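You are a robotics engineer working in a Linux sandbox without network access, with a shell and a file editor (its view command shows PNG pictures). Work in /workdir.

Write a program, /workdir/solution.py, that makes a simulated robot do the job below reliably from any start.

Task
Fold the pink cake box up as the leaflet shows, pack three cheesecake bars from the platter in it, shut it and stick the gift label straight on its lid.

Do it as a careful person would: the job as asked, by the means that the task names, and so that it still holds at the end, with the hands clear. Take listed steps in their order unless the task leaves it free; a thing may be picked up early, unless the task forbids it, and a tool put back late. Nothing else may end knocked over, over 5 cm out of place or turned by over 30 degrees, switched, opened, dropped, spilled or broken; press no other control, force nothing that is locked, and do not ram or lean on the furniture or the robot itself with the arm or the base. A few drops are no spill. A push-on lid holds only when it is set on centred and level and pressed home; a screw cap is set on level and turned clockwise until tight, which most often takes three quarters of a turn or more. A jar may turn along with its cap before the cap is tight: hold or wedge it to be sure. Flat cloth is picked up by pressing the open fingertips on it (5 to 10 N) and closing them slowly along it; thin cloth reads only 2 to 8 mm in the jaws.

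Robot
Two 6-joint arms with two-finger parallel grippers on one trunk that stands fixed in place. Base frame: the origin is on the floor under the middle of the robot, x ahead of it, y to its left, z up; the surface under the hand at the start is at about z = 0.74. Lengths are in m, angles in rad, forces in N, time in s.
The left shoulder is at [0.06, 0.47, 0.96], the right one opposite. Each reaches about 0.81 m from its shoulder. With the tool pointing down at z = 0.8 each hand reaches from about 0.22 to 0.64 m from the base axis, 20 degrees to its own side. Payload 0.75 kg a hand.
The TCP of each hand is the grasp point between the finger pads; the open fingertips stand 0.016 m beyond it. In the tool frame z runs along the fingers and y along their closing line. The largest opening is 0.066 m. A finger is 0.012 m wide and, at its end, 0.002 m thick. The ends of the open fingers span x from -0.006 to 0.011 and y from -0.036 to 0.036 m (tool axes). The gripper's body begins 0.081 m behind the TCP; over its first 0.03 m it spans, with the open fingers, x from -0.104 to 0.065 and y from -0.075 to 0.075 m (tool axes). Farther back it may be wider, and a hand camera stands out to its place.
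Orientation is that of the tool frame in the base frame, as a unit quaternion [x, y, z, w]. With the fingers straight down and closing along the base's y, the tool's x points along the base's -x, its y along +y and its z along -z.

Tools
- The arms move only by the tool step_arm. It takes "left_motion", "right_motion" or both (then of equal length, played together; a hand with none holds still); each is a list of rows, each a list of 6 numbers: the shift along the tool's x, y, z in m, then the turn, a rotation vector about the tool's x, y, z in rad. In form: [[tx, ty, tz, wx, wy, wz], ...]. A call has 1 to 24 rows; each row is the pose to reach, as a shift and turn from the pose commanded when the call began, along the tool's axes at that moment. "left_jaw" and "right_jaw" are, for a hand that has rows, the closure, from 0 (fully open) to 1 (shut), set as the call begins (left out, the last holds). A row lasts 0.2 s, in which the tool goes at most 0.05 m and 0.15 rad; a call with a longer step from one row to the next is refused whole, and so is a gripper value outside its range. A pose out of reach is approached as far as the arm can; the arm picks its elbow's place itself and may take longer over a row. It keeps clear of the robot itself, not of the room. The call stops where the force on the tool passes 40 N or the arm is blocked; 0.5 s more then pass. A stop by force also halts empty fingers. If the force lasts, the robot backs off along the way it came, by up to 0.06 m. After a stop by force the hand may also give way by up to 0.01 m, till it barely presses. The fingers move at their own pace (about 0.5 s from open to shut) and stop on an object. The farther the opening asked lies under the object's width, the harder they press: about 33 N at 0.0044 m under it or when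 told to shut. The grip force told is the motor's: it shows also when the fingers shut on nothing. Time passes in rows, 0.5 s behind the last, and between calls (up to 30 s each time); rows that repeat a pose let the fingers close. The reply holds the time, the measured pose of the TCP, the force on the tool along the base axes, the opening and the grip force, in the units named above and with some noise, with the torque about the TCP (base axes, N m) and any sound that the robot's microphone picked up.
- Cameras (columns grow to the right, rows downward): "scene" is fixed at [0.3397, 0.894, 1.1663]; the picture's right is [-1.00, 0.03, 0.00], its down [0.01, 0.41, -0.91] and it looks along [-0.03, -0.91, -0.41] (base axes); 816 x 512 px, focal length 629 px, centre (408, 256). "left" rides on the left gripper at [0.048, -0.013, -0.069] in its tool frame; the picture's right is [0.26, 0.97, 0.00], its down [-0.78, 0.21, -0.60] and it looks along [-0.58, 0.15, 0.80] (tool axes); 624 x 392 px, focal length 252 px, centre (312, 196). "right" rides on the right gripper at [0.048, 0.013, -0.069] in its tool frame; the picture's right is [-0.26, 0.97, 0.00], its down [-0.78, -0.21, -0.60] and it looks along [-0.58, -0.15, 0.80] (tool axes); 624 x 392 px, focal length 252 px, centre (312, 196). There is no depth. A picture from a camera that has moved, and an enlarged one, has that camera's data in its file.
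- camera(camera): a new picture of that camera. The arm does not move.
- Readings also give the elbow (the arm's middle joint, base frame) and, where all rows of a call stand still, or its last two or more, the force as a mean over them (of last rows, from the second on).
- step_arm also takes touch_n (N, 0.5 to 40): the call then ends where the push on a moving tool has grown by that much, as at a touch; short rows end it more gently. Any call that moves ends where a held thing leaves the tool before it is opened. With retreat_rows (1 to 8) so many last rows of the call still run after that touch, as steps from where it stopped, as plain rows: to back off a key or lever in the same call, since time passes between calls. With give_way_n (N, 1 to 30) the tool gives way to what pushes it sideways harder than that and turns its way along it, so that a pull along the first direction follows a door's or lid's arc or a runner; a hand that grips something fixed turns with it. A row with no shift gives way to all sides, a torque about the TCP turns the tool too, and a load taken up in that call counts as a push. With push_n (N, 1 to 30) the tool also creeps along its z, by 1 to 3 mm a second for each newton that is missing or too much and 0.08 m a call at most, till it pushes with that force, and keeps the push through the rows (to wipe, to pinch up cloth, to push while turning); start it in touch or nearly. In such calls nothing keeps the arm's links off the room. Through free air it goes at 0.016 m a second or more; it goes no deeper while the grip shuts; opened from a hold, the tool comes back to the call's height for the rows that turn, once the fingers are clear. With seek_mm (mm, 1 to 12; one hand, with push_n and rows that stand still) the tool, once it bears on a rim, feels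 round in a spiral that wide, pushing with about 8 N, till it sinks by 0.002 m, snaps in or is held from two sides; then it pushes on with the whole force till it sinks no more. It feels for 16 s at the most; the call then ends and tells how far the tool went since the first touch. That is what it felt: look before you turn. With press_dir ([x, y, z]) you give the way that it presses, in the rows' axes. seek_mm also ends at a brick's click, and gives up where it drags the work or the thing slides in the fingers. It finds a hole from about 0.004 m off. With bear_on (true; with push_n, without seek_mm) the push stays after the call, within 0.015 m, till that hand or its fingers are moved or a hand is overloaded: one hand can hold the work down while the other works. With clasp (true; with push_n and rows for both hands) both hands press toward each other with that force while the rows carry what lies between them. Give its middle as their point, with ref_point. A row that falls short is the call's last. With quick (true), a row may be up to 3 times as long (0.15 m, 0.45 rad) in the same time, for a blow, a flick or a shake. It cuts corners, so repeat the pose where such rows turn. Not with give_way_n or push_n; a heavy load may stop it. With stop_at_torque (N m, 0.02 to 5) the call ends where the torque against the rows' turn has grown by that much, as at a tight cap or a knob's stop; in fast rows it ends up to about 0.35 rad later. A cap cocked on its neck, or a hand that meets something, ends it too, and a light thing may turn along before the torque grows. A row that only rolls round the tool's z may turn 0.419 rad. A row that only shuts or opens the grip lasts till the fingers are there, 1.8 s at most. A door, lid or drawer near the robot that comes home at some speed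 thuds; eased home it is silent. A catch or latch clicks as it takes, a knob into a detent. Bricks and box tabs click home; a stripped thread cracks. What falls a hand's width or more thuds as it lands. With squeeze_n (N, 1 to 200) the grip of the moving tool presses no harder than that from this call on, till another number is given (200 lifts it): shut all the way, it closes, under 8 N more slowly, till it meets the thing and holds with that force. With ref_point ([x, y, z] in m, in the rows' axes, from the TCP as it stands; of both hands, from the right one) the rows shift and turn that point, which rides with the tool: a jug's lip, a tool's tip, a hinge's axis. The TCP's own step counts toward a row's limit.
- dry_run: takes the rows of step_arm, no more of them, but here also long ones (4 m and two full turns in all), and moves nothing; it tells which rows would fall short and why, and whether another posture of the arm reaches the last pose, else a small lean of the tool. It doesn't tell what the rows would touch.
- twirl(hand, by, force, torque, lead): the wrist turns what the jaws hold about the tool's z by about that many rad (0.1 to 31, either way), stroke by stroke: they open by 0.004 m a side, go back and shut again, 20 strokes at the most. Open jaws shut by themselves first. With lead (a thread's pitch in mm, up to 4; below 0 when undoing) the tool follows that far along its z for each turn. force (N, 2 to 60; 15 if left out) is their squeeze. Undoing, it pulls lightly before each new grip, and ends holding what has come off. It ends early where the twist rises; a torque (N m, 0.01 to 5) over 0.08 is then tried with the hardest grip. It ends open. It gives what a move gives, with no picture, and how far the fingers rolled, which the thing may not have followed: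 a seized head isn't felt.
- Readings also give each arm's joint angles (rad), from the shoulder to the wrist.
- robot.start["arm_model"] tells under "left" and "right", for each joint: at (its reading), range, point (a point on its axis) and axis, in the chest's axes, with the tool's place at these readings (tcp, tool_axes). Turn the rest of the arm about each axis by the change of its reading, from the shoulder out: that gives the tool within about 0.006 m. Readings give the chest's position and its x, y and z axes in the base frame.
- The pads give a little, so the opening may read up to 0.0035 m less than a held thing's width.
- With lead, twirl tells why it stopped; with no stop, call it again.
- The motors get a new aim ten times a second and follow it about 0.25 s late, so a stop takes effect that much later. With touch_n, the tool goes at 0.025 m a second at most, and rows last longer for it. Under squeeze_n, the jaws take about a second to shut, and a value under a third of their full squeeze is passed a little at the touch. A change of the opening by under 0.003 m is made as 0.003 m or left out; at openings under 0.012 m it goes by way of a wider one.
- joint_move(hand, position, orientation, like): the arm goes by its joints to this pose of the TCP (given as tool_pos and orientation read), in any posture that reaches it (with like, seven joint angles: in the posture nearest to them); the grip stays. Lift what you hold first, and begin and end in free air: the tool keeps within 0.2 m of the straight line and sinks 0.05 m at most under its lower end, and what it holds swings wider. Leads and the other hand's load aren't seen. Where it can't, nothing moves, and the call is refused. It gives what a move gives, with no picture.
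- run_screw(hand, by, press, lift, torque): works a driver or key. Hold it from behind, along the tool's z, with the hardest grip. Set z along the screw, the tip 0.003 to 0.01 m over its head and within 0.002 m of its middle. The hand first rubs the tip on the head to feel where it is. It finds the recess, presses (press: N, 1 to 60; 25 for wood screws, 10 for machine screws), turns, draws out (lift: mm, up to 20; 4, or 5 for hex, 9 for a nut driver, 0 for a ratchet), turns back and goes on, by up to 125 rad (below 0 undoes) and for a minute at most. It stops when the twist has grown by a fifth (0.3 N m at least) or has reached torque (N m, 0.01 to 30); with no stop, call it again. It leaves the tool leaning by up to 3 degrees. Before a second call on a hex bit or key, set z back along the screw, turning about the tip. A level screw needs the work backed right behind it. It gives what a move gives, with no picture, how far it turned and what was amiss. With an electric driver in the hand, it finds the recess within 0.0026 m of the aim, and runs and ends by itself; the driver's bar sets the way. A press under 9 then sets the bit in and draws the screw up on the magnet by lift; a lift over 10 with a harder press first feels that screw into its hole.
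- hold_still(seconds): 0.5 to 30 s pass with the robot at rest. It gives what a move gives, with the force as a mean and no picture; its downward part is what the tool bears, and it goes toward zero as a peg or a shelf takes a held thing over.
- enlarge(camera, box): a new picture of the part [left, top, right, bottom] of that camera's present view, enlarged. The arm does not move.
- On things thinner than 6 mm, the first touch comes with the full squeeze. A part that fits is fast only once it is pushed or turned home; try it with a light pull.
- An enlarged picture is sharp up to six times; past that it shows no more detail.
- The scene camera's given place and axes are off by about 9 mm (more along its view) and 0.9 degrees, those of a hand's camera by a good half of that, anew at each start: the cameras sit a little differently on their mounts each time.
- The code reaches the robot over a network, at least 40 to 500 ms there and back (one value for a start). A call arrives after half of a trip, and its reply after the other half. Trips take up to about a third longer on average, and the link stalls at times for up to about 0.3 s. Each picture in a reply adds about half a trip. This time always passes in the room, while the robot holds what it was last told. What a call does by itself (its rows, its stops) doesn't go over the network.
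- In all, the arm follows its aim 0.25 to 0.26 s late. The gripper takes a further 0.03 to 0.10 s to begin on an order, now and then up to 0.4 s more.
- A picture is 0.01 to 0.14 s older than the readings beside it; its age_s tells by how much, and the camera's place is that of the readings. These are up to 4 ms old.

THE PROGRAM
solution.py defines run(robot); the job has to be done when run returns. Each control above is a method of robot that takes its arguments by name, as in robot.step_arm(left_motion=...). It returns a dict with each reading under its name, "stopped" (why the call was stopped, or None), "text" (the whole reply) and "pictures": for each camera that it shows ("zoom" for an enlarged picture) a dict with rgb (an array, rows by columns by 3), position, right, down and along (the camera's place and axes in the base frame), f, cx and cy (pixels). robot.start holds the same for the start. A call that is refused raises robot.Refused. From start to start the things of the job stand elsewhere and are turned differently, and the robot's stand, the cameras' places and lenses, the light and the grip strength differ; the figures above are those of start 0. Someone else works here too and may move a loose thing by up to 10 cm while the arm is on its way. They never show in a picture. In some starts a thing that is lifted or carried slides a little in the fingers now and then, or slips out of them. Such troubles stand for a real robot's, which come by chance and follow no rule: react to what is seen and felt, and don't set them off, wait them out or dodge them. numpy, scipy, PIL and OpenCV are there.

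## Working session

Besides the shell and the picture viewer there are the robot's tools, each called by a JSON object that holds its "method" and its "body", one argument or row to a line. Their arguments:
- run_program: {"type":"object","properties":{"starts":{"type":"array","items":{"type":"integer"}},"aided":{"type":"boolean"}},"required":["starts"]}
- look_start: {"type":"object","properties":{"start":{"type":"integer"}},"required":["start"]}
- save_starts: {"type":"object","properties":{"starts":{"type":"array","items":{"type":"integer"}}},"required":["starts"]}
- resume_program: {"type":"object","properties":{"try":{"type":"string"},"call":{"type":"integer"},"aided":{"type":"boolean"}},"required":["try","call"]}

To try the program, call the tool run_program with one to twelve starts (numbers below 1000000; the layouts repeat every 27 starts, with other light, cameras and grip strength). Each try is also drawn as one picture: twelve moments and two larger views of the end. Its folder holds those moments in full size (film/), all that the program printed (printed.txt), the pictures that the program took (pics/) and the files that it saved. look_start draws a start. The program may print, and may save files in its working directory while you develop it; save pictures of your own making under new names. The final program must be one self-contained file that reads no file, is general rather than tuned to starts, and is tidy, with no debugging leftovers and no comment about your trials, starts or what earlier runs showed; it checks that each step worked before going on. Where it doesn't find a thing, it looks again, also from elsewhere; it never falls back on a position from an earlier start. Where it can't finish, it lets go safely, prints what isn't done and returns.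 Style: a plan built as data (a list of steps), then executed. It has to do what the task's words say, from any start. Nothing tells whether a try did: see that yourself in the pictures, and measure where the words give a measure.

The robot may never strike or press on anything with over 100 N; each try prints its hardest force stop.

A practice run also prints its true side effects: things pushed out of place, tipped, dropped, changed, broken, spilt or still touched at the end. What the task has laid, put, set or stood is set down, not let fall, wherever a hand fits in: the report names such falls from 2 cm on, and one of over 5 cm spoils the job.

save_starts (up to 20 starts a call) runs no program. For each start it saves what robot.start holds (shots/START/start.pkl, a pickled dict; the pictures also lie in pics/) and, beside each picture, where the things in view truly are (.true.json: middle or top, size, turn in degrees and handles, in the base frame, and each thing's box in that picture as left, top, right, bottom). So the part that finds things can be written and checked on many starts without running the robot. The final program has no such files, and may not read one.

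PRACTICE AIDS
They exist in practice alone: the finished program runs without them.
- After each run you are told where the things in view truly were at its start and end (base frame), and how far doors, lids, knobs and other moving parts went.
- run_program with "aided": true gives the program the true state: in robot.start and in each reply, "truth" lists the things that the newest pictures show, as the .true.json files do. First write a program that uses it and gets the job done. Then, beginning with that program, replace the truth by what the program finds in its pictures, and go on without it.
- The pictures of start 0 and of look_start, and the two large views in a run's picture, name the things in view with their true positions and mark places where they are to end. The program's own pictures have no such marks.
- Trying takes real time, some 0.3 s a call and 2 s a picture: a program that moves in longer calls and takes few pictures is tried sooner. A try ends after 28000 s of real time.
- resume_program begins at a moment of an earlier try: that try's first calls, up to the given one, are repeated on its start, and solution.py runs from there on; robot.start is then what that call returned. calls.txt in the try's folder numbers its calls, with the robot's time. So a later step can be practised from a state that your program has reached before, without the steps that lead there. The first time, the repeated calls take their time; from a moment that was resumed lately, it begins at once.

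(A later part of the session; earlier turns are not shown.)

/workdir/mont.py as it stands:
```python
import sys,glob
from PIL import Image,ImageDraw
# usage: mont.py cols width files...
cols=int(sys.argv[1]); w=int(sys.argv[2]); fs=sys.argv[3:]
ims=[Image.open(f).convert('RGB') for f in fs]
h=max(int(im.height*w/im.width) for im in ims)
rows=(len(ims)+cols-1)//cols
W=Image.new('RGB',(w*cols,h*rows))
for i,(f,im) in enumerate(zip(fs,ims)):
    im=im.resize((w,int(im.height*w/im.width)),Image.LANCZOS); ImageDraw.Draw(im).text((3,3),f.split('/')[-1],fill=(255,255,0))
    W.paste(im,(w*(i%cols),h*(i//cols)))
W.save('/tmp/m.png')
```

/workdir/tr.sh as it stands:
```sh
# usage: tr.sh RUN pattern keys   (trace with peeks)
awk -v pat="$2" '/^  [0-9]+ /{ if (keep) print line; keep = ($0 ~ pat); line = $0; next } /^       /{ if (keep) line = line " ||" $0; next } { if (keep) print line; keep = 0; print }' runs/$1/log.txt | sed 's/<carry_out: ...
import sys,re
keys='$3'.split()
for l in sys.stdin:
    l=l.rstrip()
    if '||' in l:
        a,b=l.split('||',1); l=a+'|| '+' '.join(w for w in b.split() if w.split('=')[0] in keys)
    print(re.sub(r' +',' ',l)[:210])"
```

```bash
cd /workdir; cat src/d_sight.py src/e_things.py
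```

```text
def disc(size):
    return cv2.getStructuringElement(cv2.MORPH_ELLIPSE, (size, size))


def opened(mask, size):
    return cv2.morphologyEx(mask.astype(np.uint8), cv2.MORPH_OPEN, disc(size))


def sample(image, pixels):
    """Interpolated values of an image at pixels in an array of rows and columns; nought outside it."""
    return cv2.remap(image.astype(np.float32, copy=False), pixels.astype(np.float32), None, cv2.INTER_LINEAR)


class Camera:
    """A camera with the error of its mount (m, degrees) and the colour that the table has in it."""

    def __init__(self, name, arm=None):
        self.name, self.arm = name, arm
        self.mount, self.white = np.zeros(6), None

    def spread(self):
        """How far the mount and the joint readings may be off."""
        return np.r_[np.array([5, 5, 8]) * MM, [0.7] * 3, [1.8] * 6 * bool(self.arm)]

    def errors(self):
        return np.r_[self.mount, np.degrees(self.arm.offset) if self.arm else []]

    def correct(self, step):
        self.mount = self.mount + step[:6]
        if self.arm:
            self.arm.offset = self.arm.offset + np.radians(step[6:])


class View:
    """One picture, with its pixels sorted by colour."""

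    def __init__(self, camera, picture, q=None):
        self.camera, self.q = camera, q
        self.told = pose(picture['position'], Rotation.from_matrix(
            np.array([picture['right'], picture['down'], picture['along']]).T).as_matrix())
        self.f, self.centre = picture['f'], np.array([picture['cx'], picture['cy']]) - 0.5
        self.update()
        rgb = cv2.GaussianBlur(picture['rgb'].astype(np.float32), (0, 0), 0.7) + 2
        self.shape = rgb.shape[:2]
        if camera.white is None:
            grey = rgb[(np.abs(np.log(rgb / rgb[..., 1:2])).max(2) < 0.14) & (rgb[..., 1] > 90)]
            camera.white = np.median(grey[grey[:, 1] >= np.median(grey[:, 1])], axis=0)
        self.rgb = rgb / camera.white
        r, g, b = self.rgb.transpose(2, 0, 1)
        redness, blueness = np.log(r / g), np.log(b / g)
        self.blush, self.light, self.whiteness = r - g, r, np.minimum(g, b)
        self.dark = cv2.dilate(opened((r < 0.4) & (redness < 0.36), 5), disc(5))
        self.pink = opened((redness > 0.17) & (redness < 0.85) & (blueness > -0.02) & (r > 0.2), 3) & (1 - self.dark)
        self.red = opened(redness > 0.85, 2)
        self.clear = (1 - self.dark) & (1 - self.pink)
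        around = cv2.morphologyEx(np.clip(redness, 0, 0.6), cv2.MORPH_CLOSE, disc(9))
        amid_pink = cv2.morphologyEx(self.pink, cv2.MORPH_CLOSE, disc(7)) & (1 - self.dark)
        self.cuts = cv2.GaussianBlur(amid_pink * np.clip((around - redness) / (around + 0.05) - 0.1, 0, 0.4), (0, 0), 1)
        self.evidence = cv2.resize(self.pink.astype(np.float32) - self.clear, None, fx=0.25, fy=0.25, interpolation=cv2.INTER_AREA)

    def update(self):
        """Work out the camera's true pose."""
        camera = self.camera
        self.pose = self.told @ pose(camera.mount[:3], turn(np.radians(camera.mount[3:])))
        if camera.arm:
            chain = camera.arm.chain
            self.pose = chain.fk(self.q + camera.arm.offset) @ inv(chain.fk(self.q)) @ self.pose
        self.eye = self.pose[:3, 3]

    def twists(self):
        """How the camera moves with each of its errors."""
        lines = [np.r_[0, 0, 0, axis] for axis in self.pose[:3, :3].T] + [twist(self.eye, axis) for axis in self.pose[:3, :3].T]
        if self.camera.arm:
            T, J = self.camera.arm.chain.forward(self.q + self.camera.arm.offset)
            lines += [np.radians(np.r_[j[3:], j[:3] + np.cross(T[:3, 3], j[3:])]) for j in J.T]
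        return np.array(lines)

    def project(self, points):
        local = (points - self.eye) @ self.pose[:3, :3]
        return self.centre + self.f * local[..., :2] / np.maximum(local[..., 2:], 0.01)

    def ground(self, pixels, height):
        """Where pixels lie if they are at this height."""
        rays = np.c_[(np.asarray(pixels) - self.centre) / self.f, np.ones(len(pixels))] @ self.pose[:3, :3].T
        return self.eye + rays * (height - self.eye[2]) / np.minimum(rays[:, 2:], -1e-3)

    def facing(self, edges):
        """The edge points, taken to the side of the card that the camera sees."""
        points, _, normals = edges
        return points + normals * CARD / 2 * MM * np.sign(((self.eye - points) * normals).sum(1, keepdims=True))

    def silhouette(self, points, scale=1):
        mask = np.zeros((self.shape[0] // scale, self.shape[1] // scale), np.uint8)
        pixels = np.clip((self.project(points) + 0.5) / scale - 0.5, -2000, 2000)
        for panel in np.split(np.round(pixels * 8).astype(np.int32), np.flatnonzero(np.diff(OWNER)) + 1):
            cv2.fillPoly(mask, [panel], 1, shift=3)
        return mask

    def overlap(self, points):
        """The pink that a box's silhouette covers, less the background that it covers."""
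        return float((self.silhouette(points, 4) * self.evidence).sum())

    def support(self, box):
        """How well a box covers the pink, and how well its edges lie on the pale cuts that show amid the pink."""
        points, drawn = box.edges()[0], np.zeros(self.shape, np.uint8)
        seen = points[CUT][~box.hidden(points[CUT], self.eye)]
        columns, rows = np.clip(np.round(self.project(seen)), 0, np.array(self.shape[::-1]) - 1).astype(int).T
        drawn[rows, columns] = 1
        return self.overlap(points) + 2 * float(np.vdot(self.cuts, cv2.dilate(drawn, disc(5))))

    def borders(self, edges, reach):
        """Seek the pink's border across the silhouette. Gives the edge points that have one, their pixels on
        it and its outward normals, and how many points were sought."""
        points = self.facing(edges)
        mask, pixels = self.silhouette(points), self.project(points)
        normals = (self.project(points + edges[1] * MM) - pixels)[:, ::-1] * (1, -1)
        normals /= norm(normals, axis=1, keepdims=True) + 1e-9
        across = lambda image, t: sample(image, pixels[:, None] + normals[:, None] * np.array(t)[:, None])
        covered = across(mask, [-3, -2, 2, 3])
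        normals *= np.sign(covered @ (1, 1, -1, -1))[:, None]
        in_sight = across(1 - self.dark, [-4, 0, 4]).min(1) > 0.9
        sought = in_sight & (np.abs(covered @ (1, 1, -1, -1)) > 1.5)
        t = np.arange(-reach, reach + 0.1, 0.5)
        fall = across(self.blush, t - 1) - across(self.blush, t + 1)
        fits = (across(self.pink, t - 3) > 0.5) & (across(self.clear, t + 3) > 0.5) & (fall > 0.04)
        worth = fall * fits * np.exp(-(t / reach) ** 2)
        best = worth.argmax(1)[:, None]
        weight = np.maximum(fall - 0.6 * np.take_along_axis(fall, best, 1), 0) * (np.abs(t - t[best]) <= 2)
        shift = (weight @ t) / (weight.sum(1) + 1e-9)
        found = np.flatnonzero(sought & (worth.max(1) > 0))
        return found, (pixels + normals * shift[:, None])[found], normals[found], int(sought.sum())

    def misfit(self, edges, found, pixels, normals):
        """How far the borders lie outside the edges (pixels), and how that shrinks with a twist of the edges."""
        points = self.facing(edges)[found]
        local = (points - self.eye) @ self.pose[:3, :3]
        slope = np.c_[normals, -(normals * local[:, :2]).sum(1) / local[:, 2]] * self.f / local[:, 2:] @ self.pose[:3, :3].T
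        return ((pixels - self.project(points)) * normals).sum(1), np.c_[np.cross(points, slope), slope]


def climb(box, views, steps):
    """Shift and turn a box for as long as it covers more pink; gives the score too."""
    local = apply(inv(box.frame), box.edges()[0])
    score = lambda trial: sum(view.overlap(apply(trial.frame, local)) for view in views)
    best = score(box)
    for step in steps:
        moves = np.vstack([np.eye(3), -np.eye(3)]) * (step * MM, step * MM, step / 2.5)
        for _ in range(12):
            before = best
            for move in moves:
                trial = box.changed(move)
                value = score(trial)
                if value > best:
                    box, best = trial, value
            if best == before:
                break
    return best, box


def fit(box, views, spread, reaches, cameras=(), first=None, trust=0.5):
    """Fit a box to the pink's borders, within the spread of its place and angles. The given cameras are
    corrected along with it; `first` has a box for each view to seek the first borders from.
    Gives the box, the spread that is left and the share of its silhouette that lies on a border."""
    size = len(spread)
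    starts = dict(zip(cameras, np.cumsum([size] + [len(camera.spread()) for camera in cameras])))
    spread, moved = np.concatenate([spread] + [camera.spread() for camera in cameras]), np.zeros(size)
    for reach in reaches:
        borders = [view.borders(guess.edges(), reach) for view, guess in zip(views, first or [box] * len(views))]
        for scale in (30, 10, 4, 2) if first else (reach / 2, reach / 4):
            H = np.diag(spread ** -2.0)
            pull = -H @ np.concatenate([moved] + [camera.errors() for camera in cameras])
            edges, twists, hits = box.edges(), box.twists(), 0
            for view, (found, pixels, normals, _) in zip(views, borders):
                miss, slopes = view.misfit(edges, found, pixels, normals)
                J = np.zeros((len(found), len(spread)))
                J[:, :size] = (slopes @ twists.T * np.c_[np.ones((len(found), 3)), CARRIES[OWNER[found]]])[:, :size]
                if view.camera in starts:
                    J[:, starts[view.camera]:][:, :len(view.camera.spread())] = -slopes @ view.twists().T
                weight = trust / (1 + (miss / scale) ** 2)
                H, pull, hits = H + J.T * weight @ J, pull + J.T @ (weight * miss), hits + (np.abs(miss) < 2).sum()
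            step = np.linalg.solve(H, pull)
            box, moved = box.changed(step[:size]), moved + step[:size]
            for camera, start in starts.items():
                camera.correct(step[start:start + len(camera.spread())])
            for view in views if cameras else ():
                view.update()
        first = None
    return box, np.sqrt(np.diag(inv(H)))[:size], hits / max(1, sum(border[3] for border in borders))


def measure(guess, views, watched, shifts):
    """The box near a guess, with the watched creases at whatever angles the views support best.
    Gives that support, the box, and the share of its silhouette that lies on a border."""
    support = lambda box: sum(view.support(box) for view in views)
    spread = lambda free: [0.03, 0.03, 10] + [free if name in watched else 3 for name in CREASES]
    box = max((climb(guess.changed(shift), views, (20, 8, 4)) for shift in shifts), key=lambda result: result[0])[1]
    box = fit(box, views, spread(12), (12, 8, 5), trust=0.08)[0]
    for name in watched:
        trials = [box] + [box.folded({name: angle}) for angle in range(-20, 97, 4)]
        box = max(trials, key=lambda trial: support(trial) - 0.15 * abs(trial.angles[name] - guess.angles[name]))
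    box, _, share = fit(box, views, spread(5), (5, 3), trust=0.08)
    return support(box), box, share


def find_blank(views):
    """The flat blank, wherever it lies and however it is turned."""
    xy = np.mgrid[0.1:0.62:0.01, -0.35:0.45:0.01].transpose(1, 2, 0)
    spots = np.dstack([xy, np.full(xy.shape[:2], TABLE)])
    votes = sum(sample(view.pink, view.project(spots)) - sample(view.clear, view.project(spots)) for view in views)
    if (votes > 0).sum() < 100:
        raise Trouble('the blank is not in sight')
    x, y = np.median(xy[votes > 0], axis=0)
    seeds = [Box(x + 0.05 * sind(yaw), y - 0.05 * cosd(yaw), yaw) for yaw in range(-180, 180, 30)]
    return max((climb(seed, views, (24, 10)) for seed in seeds), key=lambda result: result[0])[1]


def calibrate(views):
    """Find the blank and, from its outline in all views, the errors of the cameras and of the joint readings."""
    box = find_blank(views[::3])
    first = [fit(climb(box, [view], (10, 4))[1], [view], [0.02, 0.02, 5], (10, 6))[0] for view in views]
    cameras = list(dict.fromkeys(view.camera for view in views))
    return fit(box, views, [0.1, 0.1, 20], (8, 8, 5, 3, 3), cameras, first)


BAR = np.array([86, 40, 25])  # mm
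LABEL = np.array([70, 90])
BAR_TOP, FEEDER_TOP = 0.771, 0.815


def flat(x, y, z, yaw):
    return pose([x, y, z], turn(UP * np.radians(yaw)))


def yaw_of(T):
    return np.degrees(np.arctan2(T[1, 0], T[0, 0]))


def plane(x, y, z):
    """A grid of level points, from two slices."""
    x, y = np.mgrid[x, y]
    return np.dstack([x, y, np.full(x.shape, z)])


def bar_print(x, y):
    """A red top with three dots of cream."""
    return (np.abs(x) < BAR[0] / 2) & (np.abs(y) < BAR[1] / 2) & (np.hypot(np.abs(np.abs(x) - 13.5) - 13.5, y) > 7.5)


def label_print(x, y):
    """A red border, and a red headline toward y."""
    border = np.abs(np.maximum(np.abs(x) - 31, np.abs(y) - 41)) < 1.5
    return 0.6 * border + ((np.abs(x) < 25) & (np.abs(y - 25) < 3.5))


# How red a thing is from point to point, half its size (mm), the blush that counts as red, the match that will do.
Pattern = namedtuple('Pattern', 'red half full least')
BAR_PATTERN = Pattern(bar_print, (48, 24), 0.25, 0.75)
LABEL_PATTERN = Pattern(label_print, (34, 44), 0.1, 0.72)


def square(half, step):
    return plane(*[slice(-step * round(h / step), step * (round(h / step) + 0.5), step) for h in half], 0)


def peaks(view, pattern, centre, reach, yaws, step):
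    """The best matches of a pattern, with their frames, in the plane of a frame and within a reach (mm) of it."""
    x, y, _ = square(pattern.half, step).transpose(2, 0, 1)
    template = cv2.GaussianBlur(pattern.red(x, y).astype(np.float32), (0, 0), 1.5 / step)
    template = unit(template - template.mean())
    spots, image, found = square(np.add(pattern.half, reach), step), np.clip(view.blush / pattern.full, -0.2, 1), []
    mean = lambda values: cv2.blur(values, template.shape[::-1])
    for yaw in yaws:
        frame = centre @ flat(0, 0, 0, yaw)
        seen = sample(image, view.project(apply(frame, spots * MM)))
        score = cv2.filter2D(seen, -1, template) / np.sqrt((mean(seen ** 2) - mean(seen) ** 2 + 0.005) * template.size)
        score *= np.abs(spots).max(2) <= reach
        best = (score == maximum_filter(score, round(30 / step))) & (score > 0.8 * pattern.least)
        found += [(value, frame @ pose(spot * MM)) for value, spot in zip(score[best], spots[best])]
    return sorted(found, key=lambda peak: -peak[0])


def find(view, pattern, centre, reach, yaws):
    """The frames of the things with this pattern, the best match first."""
    things, tried = [], []
    for _, guess in peaks(view, pattern, centre, reach, yaws, 2.5):
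        if not near(guess, tried) and len(tried) < 6:
            tried.append(guess)
            things += [frame for score, frame in peaks(view, pattern, guess, 4, np.arange(-4, 4.1, 0.5), 0.5)[:1]
                       if score > pattern.least]
    return things


def near(frame, others, distance=0.03):
    return any(norm(frame[:2, 3] - other[:2, 3]) < distance for other in others)


def find_bars(view):
    return find(view, BAR_PATTERN, flat(0.45, 0.35, BAR_TOP, 0), 380, range(0, 180, 6))


def find_label(view):
    return find(view, LABEL_PATTERN, flat(0.45, -0.35, FEEDER_TOP, -90), 300, range(-70, 71, 5))


def find_leaflet(views):
    """A frame on the shadow where the leaflet's stand meets the table, with x pointing away, or None."""
    spots = plane(slice(0.5, 0.86, 0.002), slice(-0.3, 0.3, 0.004), TABLE)
    shade = count = 0
    for view in views:
        pixels = view.project(spots)
        light = cv2.blur(sample(view.light, pixels), (3, 2))
        clear = cv2.erode((sample(view.clear, pixels) > 0.9).astype(np.uint8), np.ones((15, 3)))
        dip = np.minimum(np.roll(light, 6, 0), np.roll(light, -5, 0)) - light
        shade, count = shade + clear * np.clip(dip, -0.05, 0.1), count + clear
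    shade = shade / (count + 0.5)
    rows, columns = np.indices(shade.shape)
    lines = [(sample(shade, np.dstack([columns, rows + slope * spots[..., 1] / 0.002])).mean(1), slope)
             for slope in np.arange(-0.25, 0.25, 0.01)]
    depth, slope = max(lines, key=lambda line: line[0].max())
    return flat(spots[depth.argmax(), 0, 0] - 0.003, 0, TABLE, -np.degrees(np.arctan(slope))) if depth.max() > 0.01 else None
```

```bash
cd /workdir; sed -n 335,400p src/exp.py; ls runs | tail -30
```

```text
        G = lambda e, back=0: self.flap(self.wing_frame(s, e), s, 115, 182, 20, back)
        b.swing(arm, G(0, 90), WING_FLIP, jaw=40); b.settle(arm, G(0, 45)); b.go(arm, G(0), step=0.015)
        b.go(arm, *[arm.goal] * 4, jaw=0, squeeze_n=200); self.lidsee(arm)
        b.go(arm, *[G(e) for e in np.linspace(0, top, 7)]); self.lidsee(arm)
        b.go(arm, G(top - 20), G(top - 42)); b.go(arm, arm.goal, jaw=30); b.go(arm, G(top - 42, 50), G(25, 70)); self.lidsee(arm)

    def squeeze_wing(self, s):
        b = self.bot; arm, other = self.hands(s)
        S = lambda x, w, rear=5: self.flap(self.lid_frame(), s, x, 180, 22, 0, w / 2 - rear)
        inward = self.way(-s, 0, 0)
        b.settle(arm, S(150, 37, 12), jaw=37); b.go(arm, S(110, 37, 12), S(82, 37, 12), step=0.01, push=3 * inward); self.lidsee(arm)
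        b.insist(arm, S(66, 37, 12), along=inward, step=0.01, within=2); self.lidsee(arm)
        b.insist(arm, S(52, 37, 10), along=inward, step=0.01, within=2); self.lidsee(arm)
        b.go(arm, *[S(50, 22, 3)] * 6, jaw=0, squeeze_n=9, push=0); self.lidsee(arm)
        b.go(arm, S(50, 30, 4), jaw=30, squeeze_n=200); b.go(arm, S(56, 40, 5), jaw=42); b.go(arm, S(70, 44), S(100, 44), S(150, 44), step=0.008); self.lidsee(arm)

    def close(self, a=117, d=35, w=39):
        b = self.bot; L, R = b.arms
        self.unclamp(1); self.park(1); self.park(-1); b.api.camera(camera='scene'); self.locate()
        self.hold(L, -87, -20, (-35, 0), (-1, 0), force=18, z=68)
        def P(y, z, lean, w=w):   # tip of the front finger
            T = self.at((35, y, z), (15, lean), (-1, 0))
            return pose(T[:3, 1] * np.sign(T[:3, 1] @ self.way(0, 1, 0)) * w / 2 * MM) @ T
        def C(lam, lean):
            return P(56.5 - 109.6 * sind(lam) - d * sind(lam + a) + 1.4 * cosd(180 - lam - a) * -1, 64.4 + 109.6 * cosd(lam) + d * cosd(lam + a) + 1.4 * sind(lam + a), lean)
        b.swing(R, P(30, 240, 0), jaw=w); b.settle(R, P(30, 212, 0)); self.lidsee(R)
        b.go(R, P(28, 175, 0), C(0, 0), step=0.008, push=-5 * UP); self.lidsee(R)
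        for lam in (12, 22, 32):
            b.go(R, C(lam, 0), step=0.006, push=-4 * UP + self.way(0, -2, 0)); self.lidsee(R)
        for lam in (44, 54, 62, 68, 73):
            b.go(R, C(lam, 32 - lam), step=0.006, push=-2 * UP + self.way(0, -1, 0)); self.lidsee(R)
        A = self.where(R, TIP + [0, np.sign(R.pose[:3, 1] @ self.way(0, 1, 0)) * w / 2 * MM, 0]); print('   A', A)
        Q = lambda y, z, lean: P(y - w * cosd(lean), z + w * sind(lean), lean)
        b.go(R, Q(A[1], A[2] - 2, -25), Q(A[1], A[2] - 4, -10), Q(A[1] - 2, A[2] - 5, 0), push=-4 * UP); self.lidsee(R)
        b.go(R, P(-58, A[2] - 6, 0), jaw=60); b.go(R, P(-62, 66, 0), step=0.005); self.lidsee(R)
        b.go(R, R.goal, R.goal, push=-12 * UP); self.lidsee(R)
        self.let_go(R, 50); self.lidsee(R); b.wait(5); self.lidsee(R)

    def label_look(self):
        b = self.bot; L, R = b.arms
        self.let_go(L, 80); self.park(-1); self.park(1); b.api.camera(camera='scene')
        t = THINGS['gift label']; print(t)
        lab = pose(t['centre'], turn(UP * np.radians(t['yaw'])))
        G = lambda y, z, down: lab @ pose(np.array([0, y, z]) * MM, axes((0, cosd(down), -sind(down)), (1, 0, 0))) @ pose(-TIP)
        b.swing(R, G(-110, 70, 60), jaw=66); r = b.api.camera(camera='right'); b.api.enlarge(camera='right', box=[156, 0, 468, 196])
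        b.api.enlarge(camera='scene', box=[590, 380, 816, 512]); b.api.enlarge(camera='scene', box=[600, 130, 816, 380])

    def lsee(self, box=[520, 330, 816, 512]):
        self.bot.api.enlarge(camera='scene', box=box); t = THINGS['gift label']; R = self.bot.right
        print('  ', t['centre'], t['yaw'], t['tilt'], t['size'], t['foot_top_z'], R.force.round(), R.width, R.tip.round(3))

    def peel(self):
        b = self.bot; L, R = b.arms
        t = THINGS['gift label']; lab = pose(t['centre'], turn(UP * np.radians(t['yaw'])))
        G = lambda y, z, down, back=0: lab @ pose(np.array([0, y, z]) * MM, axes((0, cosd(down), -sind(down)), (1, 0, 0))) @ pose(-TIP - [0, 0, back * MM])
        b.swing(R, G(-33, 0, 45, 60), jaw=28); b.settle(R, G(-33, 0, 45, 25)); b.settle(R, G(-33, 0, 45), step=0.01); self.lsee()
        b.go(R, *[R.goal] * 4, jaw=0, squeeze_n=200); self.lsee()
        b.go(R, G(-31, 15, 40), step=0.005); self.lsee()
        b.go(R, G(-28, 35, 30), step=0.005); self.lsee()
        b.go(R, G(-28, 65, 30), step=0.005); self.lsee([480, 240, 816, 450])
        b.go(R, G(-50, 100, 30), step=0.01); self.lsee([440, 200, 776, 410]); b.api.camera(camera='right')

    def stick(self):
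        b = self.bot; L, R = b.arms; self.locate()
        lab = self.box @ pose(np.array([20, 0, 66]) * MM); box = [250, 230, 520, 400]
        G = lambda y, z, down, back=0: lab @ pose(np.array([0, y, z]) * MM, axes((0, cosd(down), -sind(down)), (1, 0, 0))) @ pose(-TIP - [0, 0, back * MM])
068_start5
069_start5
070_start5
071_start5
072_start5
073_start5
074_start0
074_start2
074_start7
074_start9
075_start0
075_start2
075_start4
075_start9
076_start0
076_start2
076_start4
076_start9
077_start1
077_start10
077_start11
077_start12
077_start13
077_start3
077_start6
077_start8
078_start3
079_start3
080_start8
081_start5
```

```bash
cd /workdir; sh tr.sh 077_start10 "step (pinch:[0-9]+<)?(shut|let_go:[0-9]+<shut|hold:[0-9]+<shut)" "lid T LW RW" | awk '/next 23/{f=1} f' | cut -c1-220 | head -90; ls runs/077_start10/film runs/077_start10/pics | head -30; ls runs/077_start10/pics | wc -l
```

```text
== call 1233 t=2131 next 23:shut the lid | F=89 B=90 T=58 LFE=90 LBE=90 LW=80 LO=90 LT=81 LI=98 RFE=90 RBE=90 RW=85 RO=90 RT=91 RI=89 | 0.350 -0.013 -93 tilt 0
 1241 hold:1038<shut:1482 L[-87.5 -21.3 69.7] F[-2 -2 1] w0.0
 1242 hold:1039<shut:1482 L[-88. -21. 67.8] F[ 1 -1 15] w0.0
 1243 shut:1484 R[ 39.4 52.4 250.1] F[ 1 -3 -1] w38.5
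 1244 shut:1485 R[ 39.2 52.7 212.7] F[0 0 1] w38.5
 1245 shut:1485 R[ 38.2 51.4 206.6] F[ 3 -2 -1] w38.5
 1246 shut:1485 R[ 35.3 50.6 210.2] F[ 2 -2 -1] w38.5
 1247 shut:1486 R[ 32.7 46. 161.2] F[2 0 6] w38.9
 1248 shut:1488 R[ 31.3 22.4 151.8] F[-2 1 1] w38.5
 1249 shut:1488 R[ 31.3 12.2 145.8] F[-3 3 3] w39.6
 1250 shut:1488 R[ 30.4 4.2 138.1] F[1 1 4] w39.2 stopped in row 3 (right hand): the held thing left the tool; the commanded pose is now the measured one
 1251 shut:1488 L[-88.5 -21. 67.5] F[ 1 0 11] w0.0
 1252 shut:1488 R[ 30.2 4. 138.2] F[-2 4 0] w39.2
 1253 shut:1490 R[ 30. -5.4 131.7] F[0 3 2] w39.2
 1254 shut:1490 R[ 28.4 -16.2 120.1] F[1 2 2] w39.2
 1255 shut:1490 R[ 27.8 -17.8 117.3] F[ 1 -1 2] w39.2 stopped in row 1 (right hand): the held thing left the tool; the commanded pose is now the measured one
 1256 shut:1490 L[-90.3 -20.8 66.6] F[ 0 -1 6] w0.0
 1257 shut:1490 R[ 25.4 -24.1 106. ] F[2 0 4] w39.2
 1258 shut:1490 R[ 24.6 -28.4 96.1] F[ 2 -1 3] w39.2
 1259 shut:1490 R[ 24.4 -30.8 88.7] F[ 0 -1 2] w39.2
 1260 shut:1493 R[ 25.7 -35. 110.4] F[ 1 -2 1] w38.9
 1261 shut:1494 R[ 25.4 -34.4 109.2] F[-1 0 3] w59.8
 1262 shut:1495 R[ 26.1 -39.4 80.6] F[ 0 -1 4] w59.8
 1263 shut:1496 R[ 27.9 -41.1 72.5] F[-3 1 4] w59.8
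 1264 let_go:1052<shut:1497 R[ 28.2 -41.1 72.4] F[-1 0 1] w59.8
 1265 let_go:1053<shut:1497 R[ 25.9 -37.8 130.4] F[ 0 1 -2] w59.8
 1268 let_go:1052<shut:1499 L[-89.5 -19.2 70.6] F[ 0 2 -2] w0.0
 1269 let_go:1053<shut:1499 L[-87.3 -14.2 161.7] F[ 0 0 -1] w0.0
LOOK 1275 1520/0.77 1643/0.93 cpu 1.8 err [ 3. -0.4 -0.3] LT+9 LI-8 || lid=45 T=64 LW=88 RW=88
 1283 hold:1038<shut:1482 L[-87.1 -19.8 71. ] F[0 0 0] w0.0
 1284 hold:1039<shut:1482 L[-88.3 -21.5 67.6] F[ 1 3 17] w0.0
 1285 shut:1484 R[ 34.9 -29. 253.4] F[ 3 -1 -1] w38.9
 1286 shut:1485 R[ 33. -27.3 218.2] F[0 1 1] w38.9
 1287 shut:1485 R[ 34.4 -30. 212.7] F[-1 1 1] w38.9
 1288 shut:1485 R[ 33.5 -32.1 212.1] F[-1 0 0] w38.9
 1289 shut:1486 R[ 36.6 40.1 152.1] F[ 2 -2 0] w38.9
 1290 shut:1488 R[ 33. 16.2 143.3] F[-3 3 0] w38.9
 1291 shut:1488 R[ 33.9 3.1 133.4] F[-3 3 -1] w38.9
 1292 shut:1488 R[ 34.2 -7.2 120.9] F[-2 2 0] w38.9
 1293 shut:1490 R[ 34.7 -16.1 111.7] F[-2 2 1] w38.9
 1294 shut:1490 R[ 35. -24.3 101.1] F[-3 1 0] w38.5
 1295 shut:1490 R[ 34.4 -28.2 89.7] F[0 1 2] w38.5
 1296 shut:1490 R[ 33.6 -30.1 84.5] F[2 0 6] w38.5
 1297 shut:1490 R[ 32.7 -31.4 82.7] F[ 7 -4 15] w37.8
 1298 shut:1493 R[ 35.8 -40.6 85.6] F[ 2 -1 1] w38.9
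 1299 shut:1494 R[ 35. -40.9 86.1] F[ 2 -1 1] w59.8
 1300 shut:1495 R[ 35.1 -43. 69.2] F[ 3 0 12] w59.4
 1301 shut:1496 R[ 34.9 -42.9 68.7] F[ 3 0 17] w59.4
 1302 let_go:1052<shut:1497 R[ 35. -43.2 68.8] F[ 6 -1 8] w59.8
 1303 let_go:1053<shut:1497 R[ 34.5 -43.9 113.6] F[ 0 0 -1] w59.8
 1305 let_go:1052<shut:1499 L[-89.5 -22.1 67. ] F[0 2 4] w0.0
 1306 let_go:1053<shut:1499 L[-87.7 -23.2 151.4] F[ 0 0 -2] w0.0
LOOK 1311 1526/0.78 1698/0.93 cpu 2.1 err [ 3.8 -1. -0.4] LT+9 LI-8 || lid=55 T=55 LW=88 RW=88
 1319 hold:1038<shut:1482 L[-87.2 -22.1 70.4] F[-1 -2 0] w0.0
 1320 hold:1039<shut:1482 L[-87.8 -22.5 67.3] F[ 0 -2 17] w0.0
 1321 shut:1484 R[ 35.5 -46.9 250.7] F[ 2 -1 0] w38.9
 1322 shut:1485 R[ 33. -45.8 214.6] F[1 0 1] w38.9
 1323 shut:1485 R[ 33.3 -46.3 212. ] F[0 1 1] w38.9
 1324 shut:1485 R[ 33.7 -46.9 211. ] F[0 0 1] w38.9
 1325 shut:1486 R[ 41.6 45.9 151.5] F[ 3 -2 0] w38.9
 1326 shut:1488 R[ 37.3 22.8 142. ] F[-3 3 0] w38.9
 1327 shut:1488 R[ 38.4 8.6 132. ] F[-4 2 0] w38.9
 1328 shut:1488 R[ 39.1 -3.3 120.2] F[-2 3 -1] w38.9
 1329 shut:1490 R[ 37.7 -11. 111.1] F[-1 2 0] w38.9
 1330 shut:1490 R[ 38.2 -18.1 99.6] F[-1 1 2] w38.9
 1331 shut:1490 R[ 38.5 -22.8 88.3] F[1 1 1] w38.9
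 1332 shut:1490 R[ 38.3 -24.8 83.3] F[ 1 -2 6] w38.5
 1333 shut:1490 R[ 37.5 -25.9 82.2] F[ 9 -4 17] w37.4
 1334 shut:1493 R[ 40.4 -27.6 83.6] F[ 2 -2 1] w38.9
 1335 shut:1494 R[ 40. -33.4 81.5] F[-1 2 0] w59.8
 1336 shut:1495 R[ 39.7 -34.8 69. ] F[ 6 -1 14] w59.4
 1337 shut:1496 R[ 39.8 -34.8 68.7] F[ 5 0 17] w59.4
 1338 let_go:1052<shut:1497 R[ 39.7 -35.1 68.7] F[ 5 -1 8] w59.4
 1339 let_go:1053<shut:1497 R[ 37.6 -37.5 114.4] F[ 1 1 -1] w59.8
 1341 let_go:1052<shut:1499 L[-88.1 -22. 67. ] F[-2 -2 2] w0.0
 1342 let_go:1053<shut:1499 L[-81.9 -16.2 158.3] F[ 0 0 -1] w0.0
LOOK 1347 1508/0.77 1658/0.91 cpu 1.8 err [ 3.6 -0.6 0.2] LT+9 LI-8 || lid=51 T=56 LW=88 RW=88
 1355 hold:1038<shut:1482 L[-87.3 -20.6 72.1] F[0 0 0] w0.0
 1356 hold:1039<shut:1482 L[-89.6 -22.8 66.5] F[ 0 3 16] w0.0
 1357 shut:1484 R[ 37.1 -35.1 248.6] F[ 2 -1 0] w38.9
 1358 shut:1485 R[ 37.5 -34.8 212. ] F[0 0 1] w38.9
 1359 shut:1485 R[ 37. -35.3 209.7] F[0 0 1] w38.9
 1360 shut:1485 R[ 36.2 -38.7 209.6] F[ 2 -1 0] w38.9
 1361 shut:1486 R[ 35.4 42.7 153.9] F[ 2 -3 -1] w38.9
 1362 shut:1488 R[ 31.7 19.4 144.6] F[-2 2 1] w38.9
 1363 shut:1488 R[ 32.9 5.2 135.7] F[-3 3 -1] w38.9
 1364 shut:1488 R[ 32.7 -5.9 122.5] F[-2 2 0] w38.9
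 1365 shut:1490 R[ 31.9 -14. 113.4] F[-2 1 0] w38.9
 1366 shut:1490 R[ 31.8 -21.6 101.3] F[-1 2 0] w38.5
 1367 shut:1490 R[ 32.1 -25.6 91.6] F[1 0 1] w38.5
runs/077_start10/film:
00_0s.png
01_374s.png
02_673s.png
03_913s.png
04_1202s.png
05_1420s.png
06_1729s.png
07_1930s.png
08_2073s.png
09_2193s.png
10_2308s.png
11_2370s.png

runs/077_start10/pics:
000_left.json
000_left.png
000_right.json
000_right.png
000_scene.json
000_scene.png
004_left.json
004_left.png
005_right.json
005_right.png
008_left.json
008_left.png
009_right.json
009_right.png
011_left.json
448
```

```bash
cd /workdir; ls runs/077_start10/pics | tail -60 | grep png; python3 mont.py 3 620 runs/077_start10/film/09_2193s.png runs/077_start10/film/10_2308s.png runs/077_start10/film/11_2370s.png; grep -n "" runs/077_start10/calls.txt | sed -n '1228,1280p' | cut -c1-100
```

```text
671_right.png
674_right.png
675_scene.png
706_scene.png
707_left.png
708_right.png
712_right.png
713_scene.png
788_scene.png
789_left.png
790_right.png
794_left.png
795_scene.png
826_scene.png
827_left.png
828_right.png
832_left.png
833_scene.png
893_scene.png
894_left.png
895_right.png
898_left.png
899_scene.png
969_scene.png
970_left.png
971_right.png
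974_left.png
979_left.png
998_scene.png
999_left.png
1228:1228 2124.4 s step_arm
1229:1229 2127.9 s step_arm
1230:1230 2128.0 s camera
1231:1231 2128.3 s camera
1232:1232 2128.7 s camera
1233:1233 2131.3 s hold_still
1234:1234 2137.3 s step_arm
1235:1235 2140.6 s step_arm
1236:1236 2140.8 s camera
1237:1237 2141.2 s camera
1238:1238 2142.5 s step_arm
1239:1239 2143.6 s step_arm
1240:1240 2144.5 s step_arm
1241:1241 2145.4 s step_arm
1242:1242 2146.4 s step_arm
1243:1243 2148.4 s step_arm
1244:1244 2149.5 s step_arm
1245:1245 2150.4 s step_arm
1246:1246 2151.3 s step_arm
1247:1247 2153.7 s step_arm
1248:1248 2155.2 s step_arm
1249:1249 2156.5 s step_arm
1250:1250 2158.5 s step_arm
1251:1251 2159.6 s step_arm
1252:1252 2160.5 s step_arm
1253:1253 2162.0 s step_arm
1254:1254 2163.5 s step_arm
1255:1255 2164.8 s step_arm
1256:1256 2165.8 s step_arm
1257:1257 2167.1 s step_arm
1258:1258 2168.2 s step_arm
1259:1259 2169.3 s step_arm
1260:1260 2171.8 s step_arm
1261:1261 2172.7 s step_arm
1262:1262 2174.6 s step_arm
1263:1263 2175.8 s step_arm
1264:1264 2176.7 s step_arm
1265:1265 2177.8 s step_arm
1266:1266 2178.7 s joint_move
1267:1267 2180.7 s step_arm
1268:1268 2181.6 s step_arm
1269:1269 2182.9 s step_arm
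1270:1270 2183.9 s joint_move
1271:1271 2189.6 s step_arm
1272:1272 2192.5 s step_arm
1273:1273 2192.7 s camera
1274:1274 2192.9 s camera
1275:1275 2193.2 s camera
1276:1276 2200.8 s step_arm
1277:1277 2203.8 s step_arm
1278:1278 2204.0 s camera
1279:1279 2204.3 s camera
1280:1280 2205.6 s step_arm
```

```bash
cd /workdir; ls runs/077_start10/pics | grep -E '^1[0-9]{3}' | grep png | tail -32 | tr '\n' ' '; P=runs/077_start10/pics; python3 mont.py 3 620 $P/1230_scene.png $P/1231_left.png $P/1232_right.png $P/1273_scene.png $P/1274_left.png $P/1275_right.png
```

```text
1185_left.png 1186_right.png 1190_right.png 1191_scene.png 1231_scene.png 1232_left.png 1233_right.png 1237_left.png 1238_scene.png 1274_scene.png 1275_left.png 1276_right.png 1280_left.png 1281_scene.png 1317_scene.png 1318_left.png 1319_right.png 1322_left.png 1323_scene.png 1353_scene.png 1354_left.png 1355_right.png 1358_left.png 1359_scene.png 1389_scene.png 1390_left.png 1391_right.png 1394_left.png 1395_scene.png 1425_scene.png 1426_left.png 1427_right.png Traceback (most recent call last):
  File "/workdir/mont.py", line 5, in <module>
    ims=[Image.open(f).convert('RGB') for f in fs]
         ~~~~~~~~~~^^^
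    fp = builtins.open(filename, "rb")
FileNotFoundError: [Errno 2] No such file or directory: 'runs/077_start10/pics/1230_scene.png'
```

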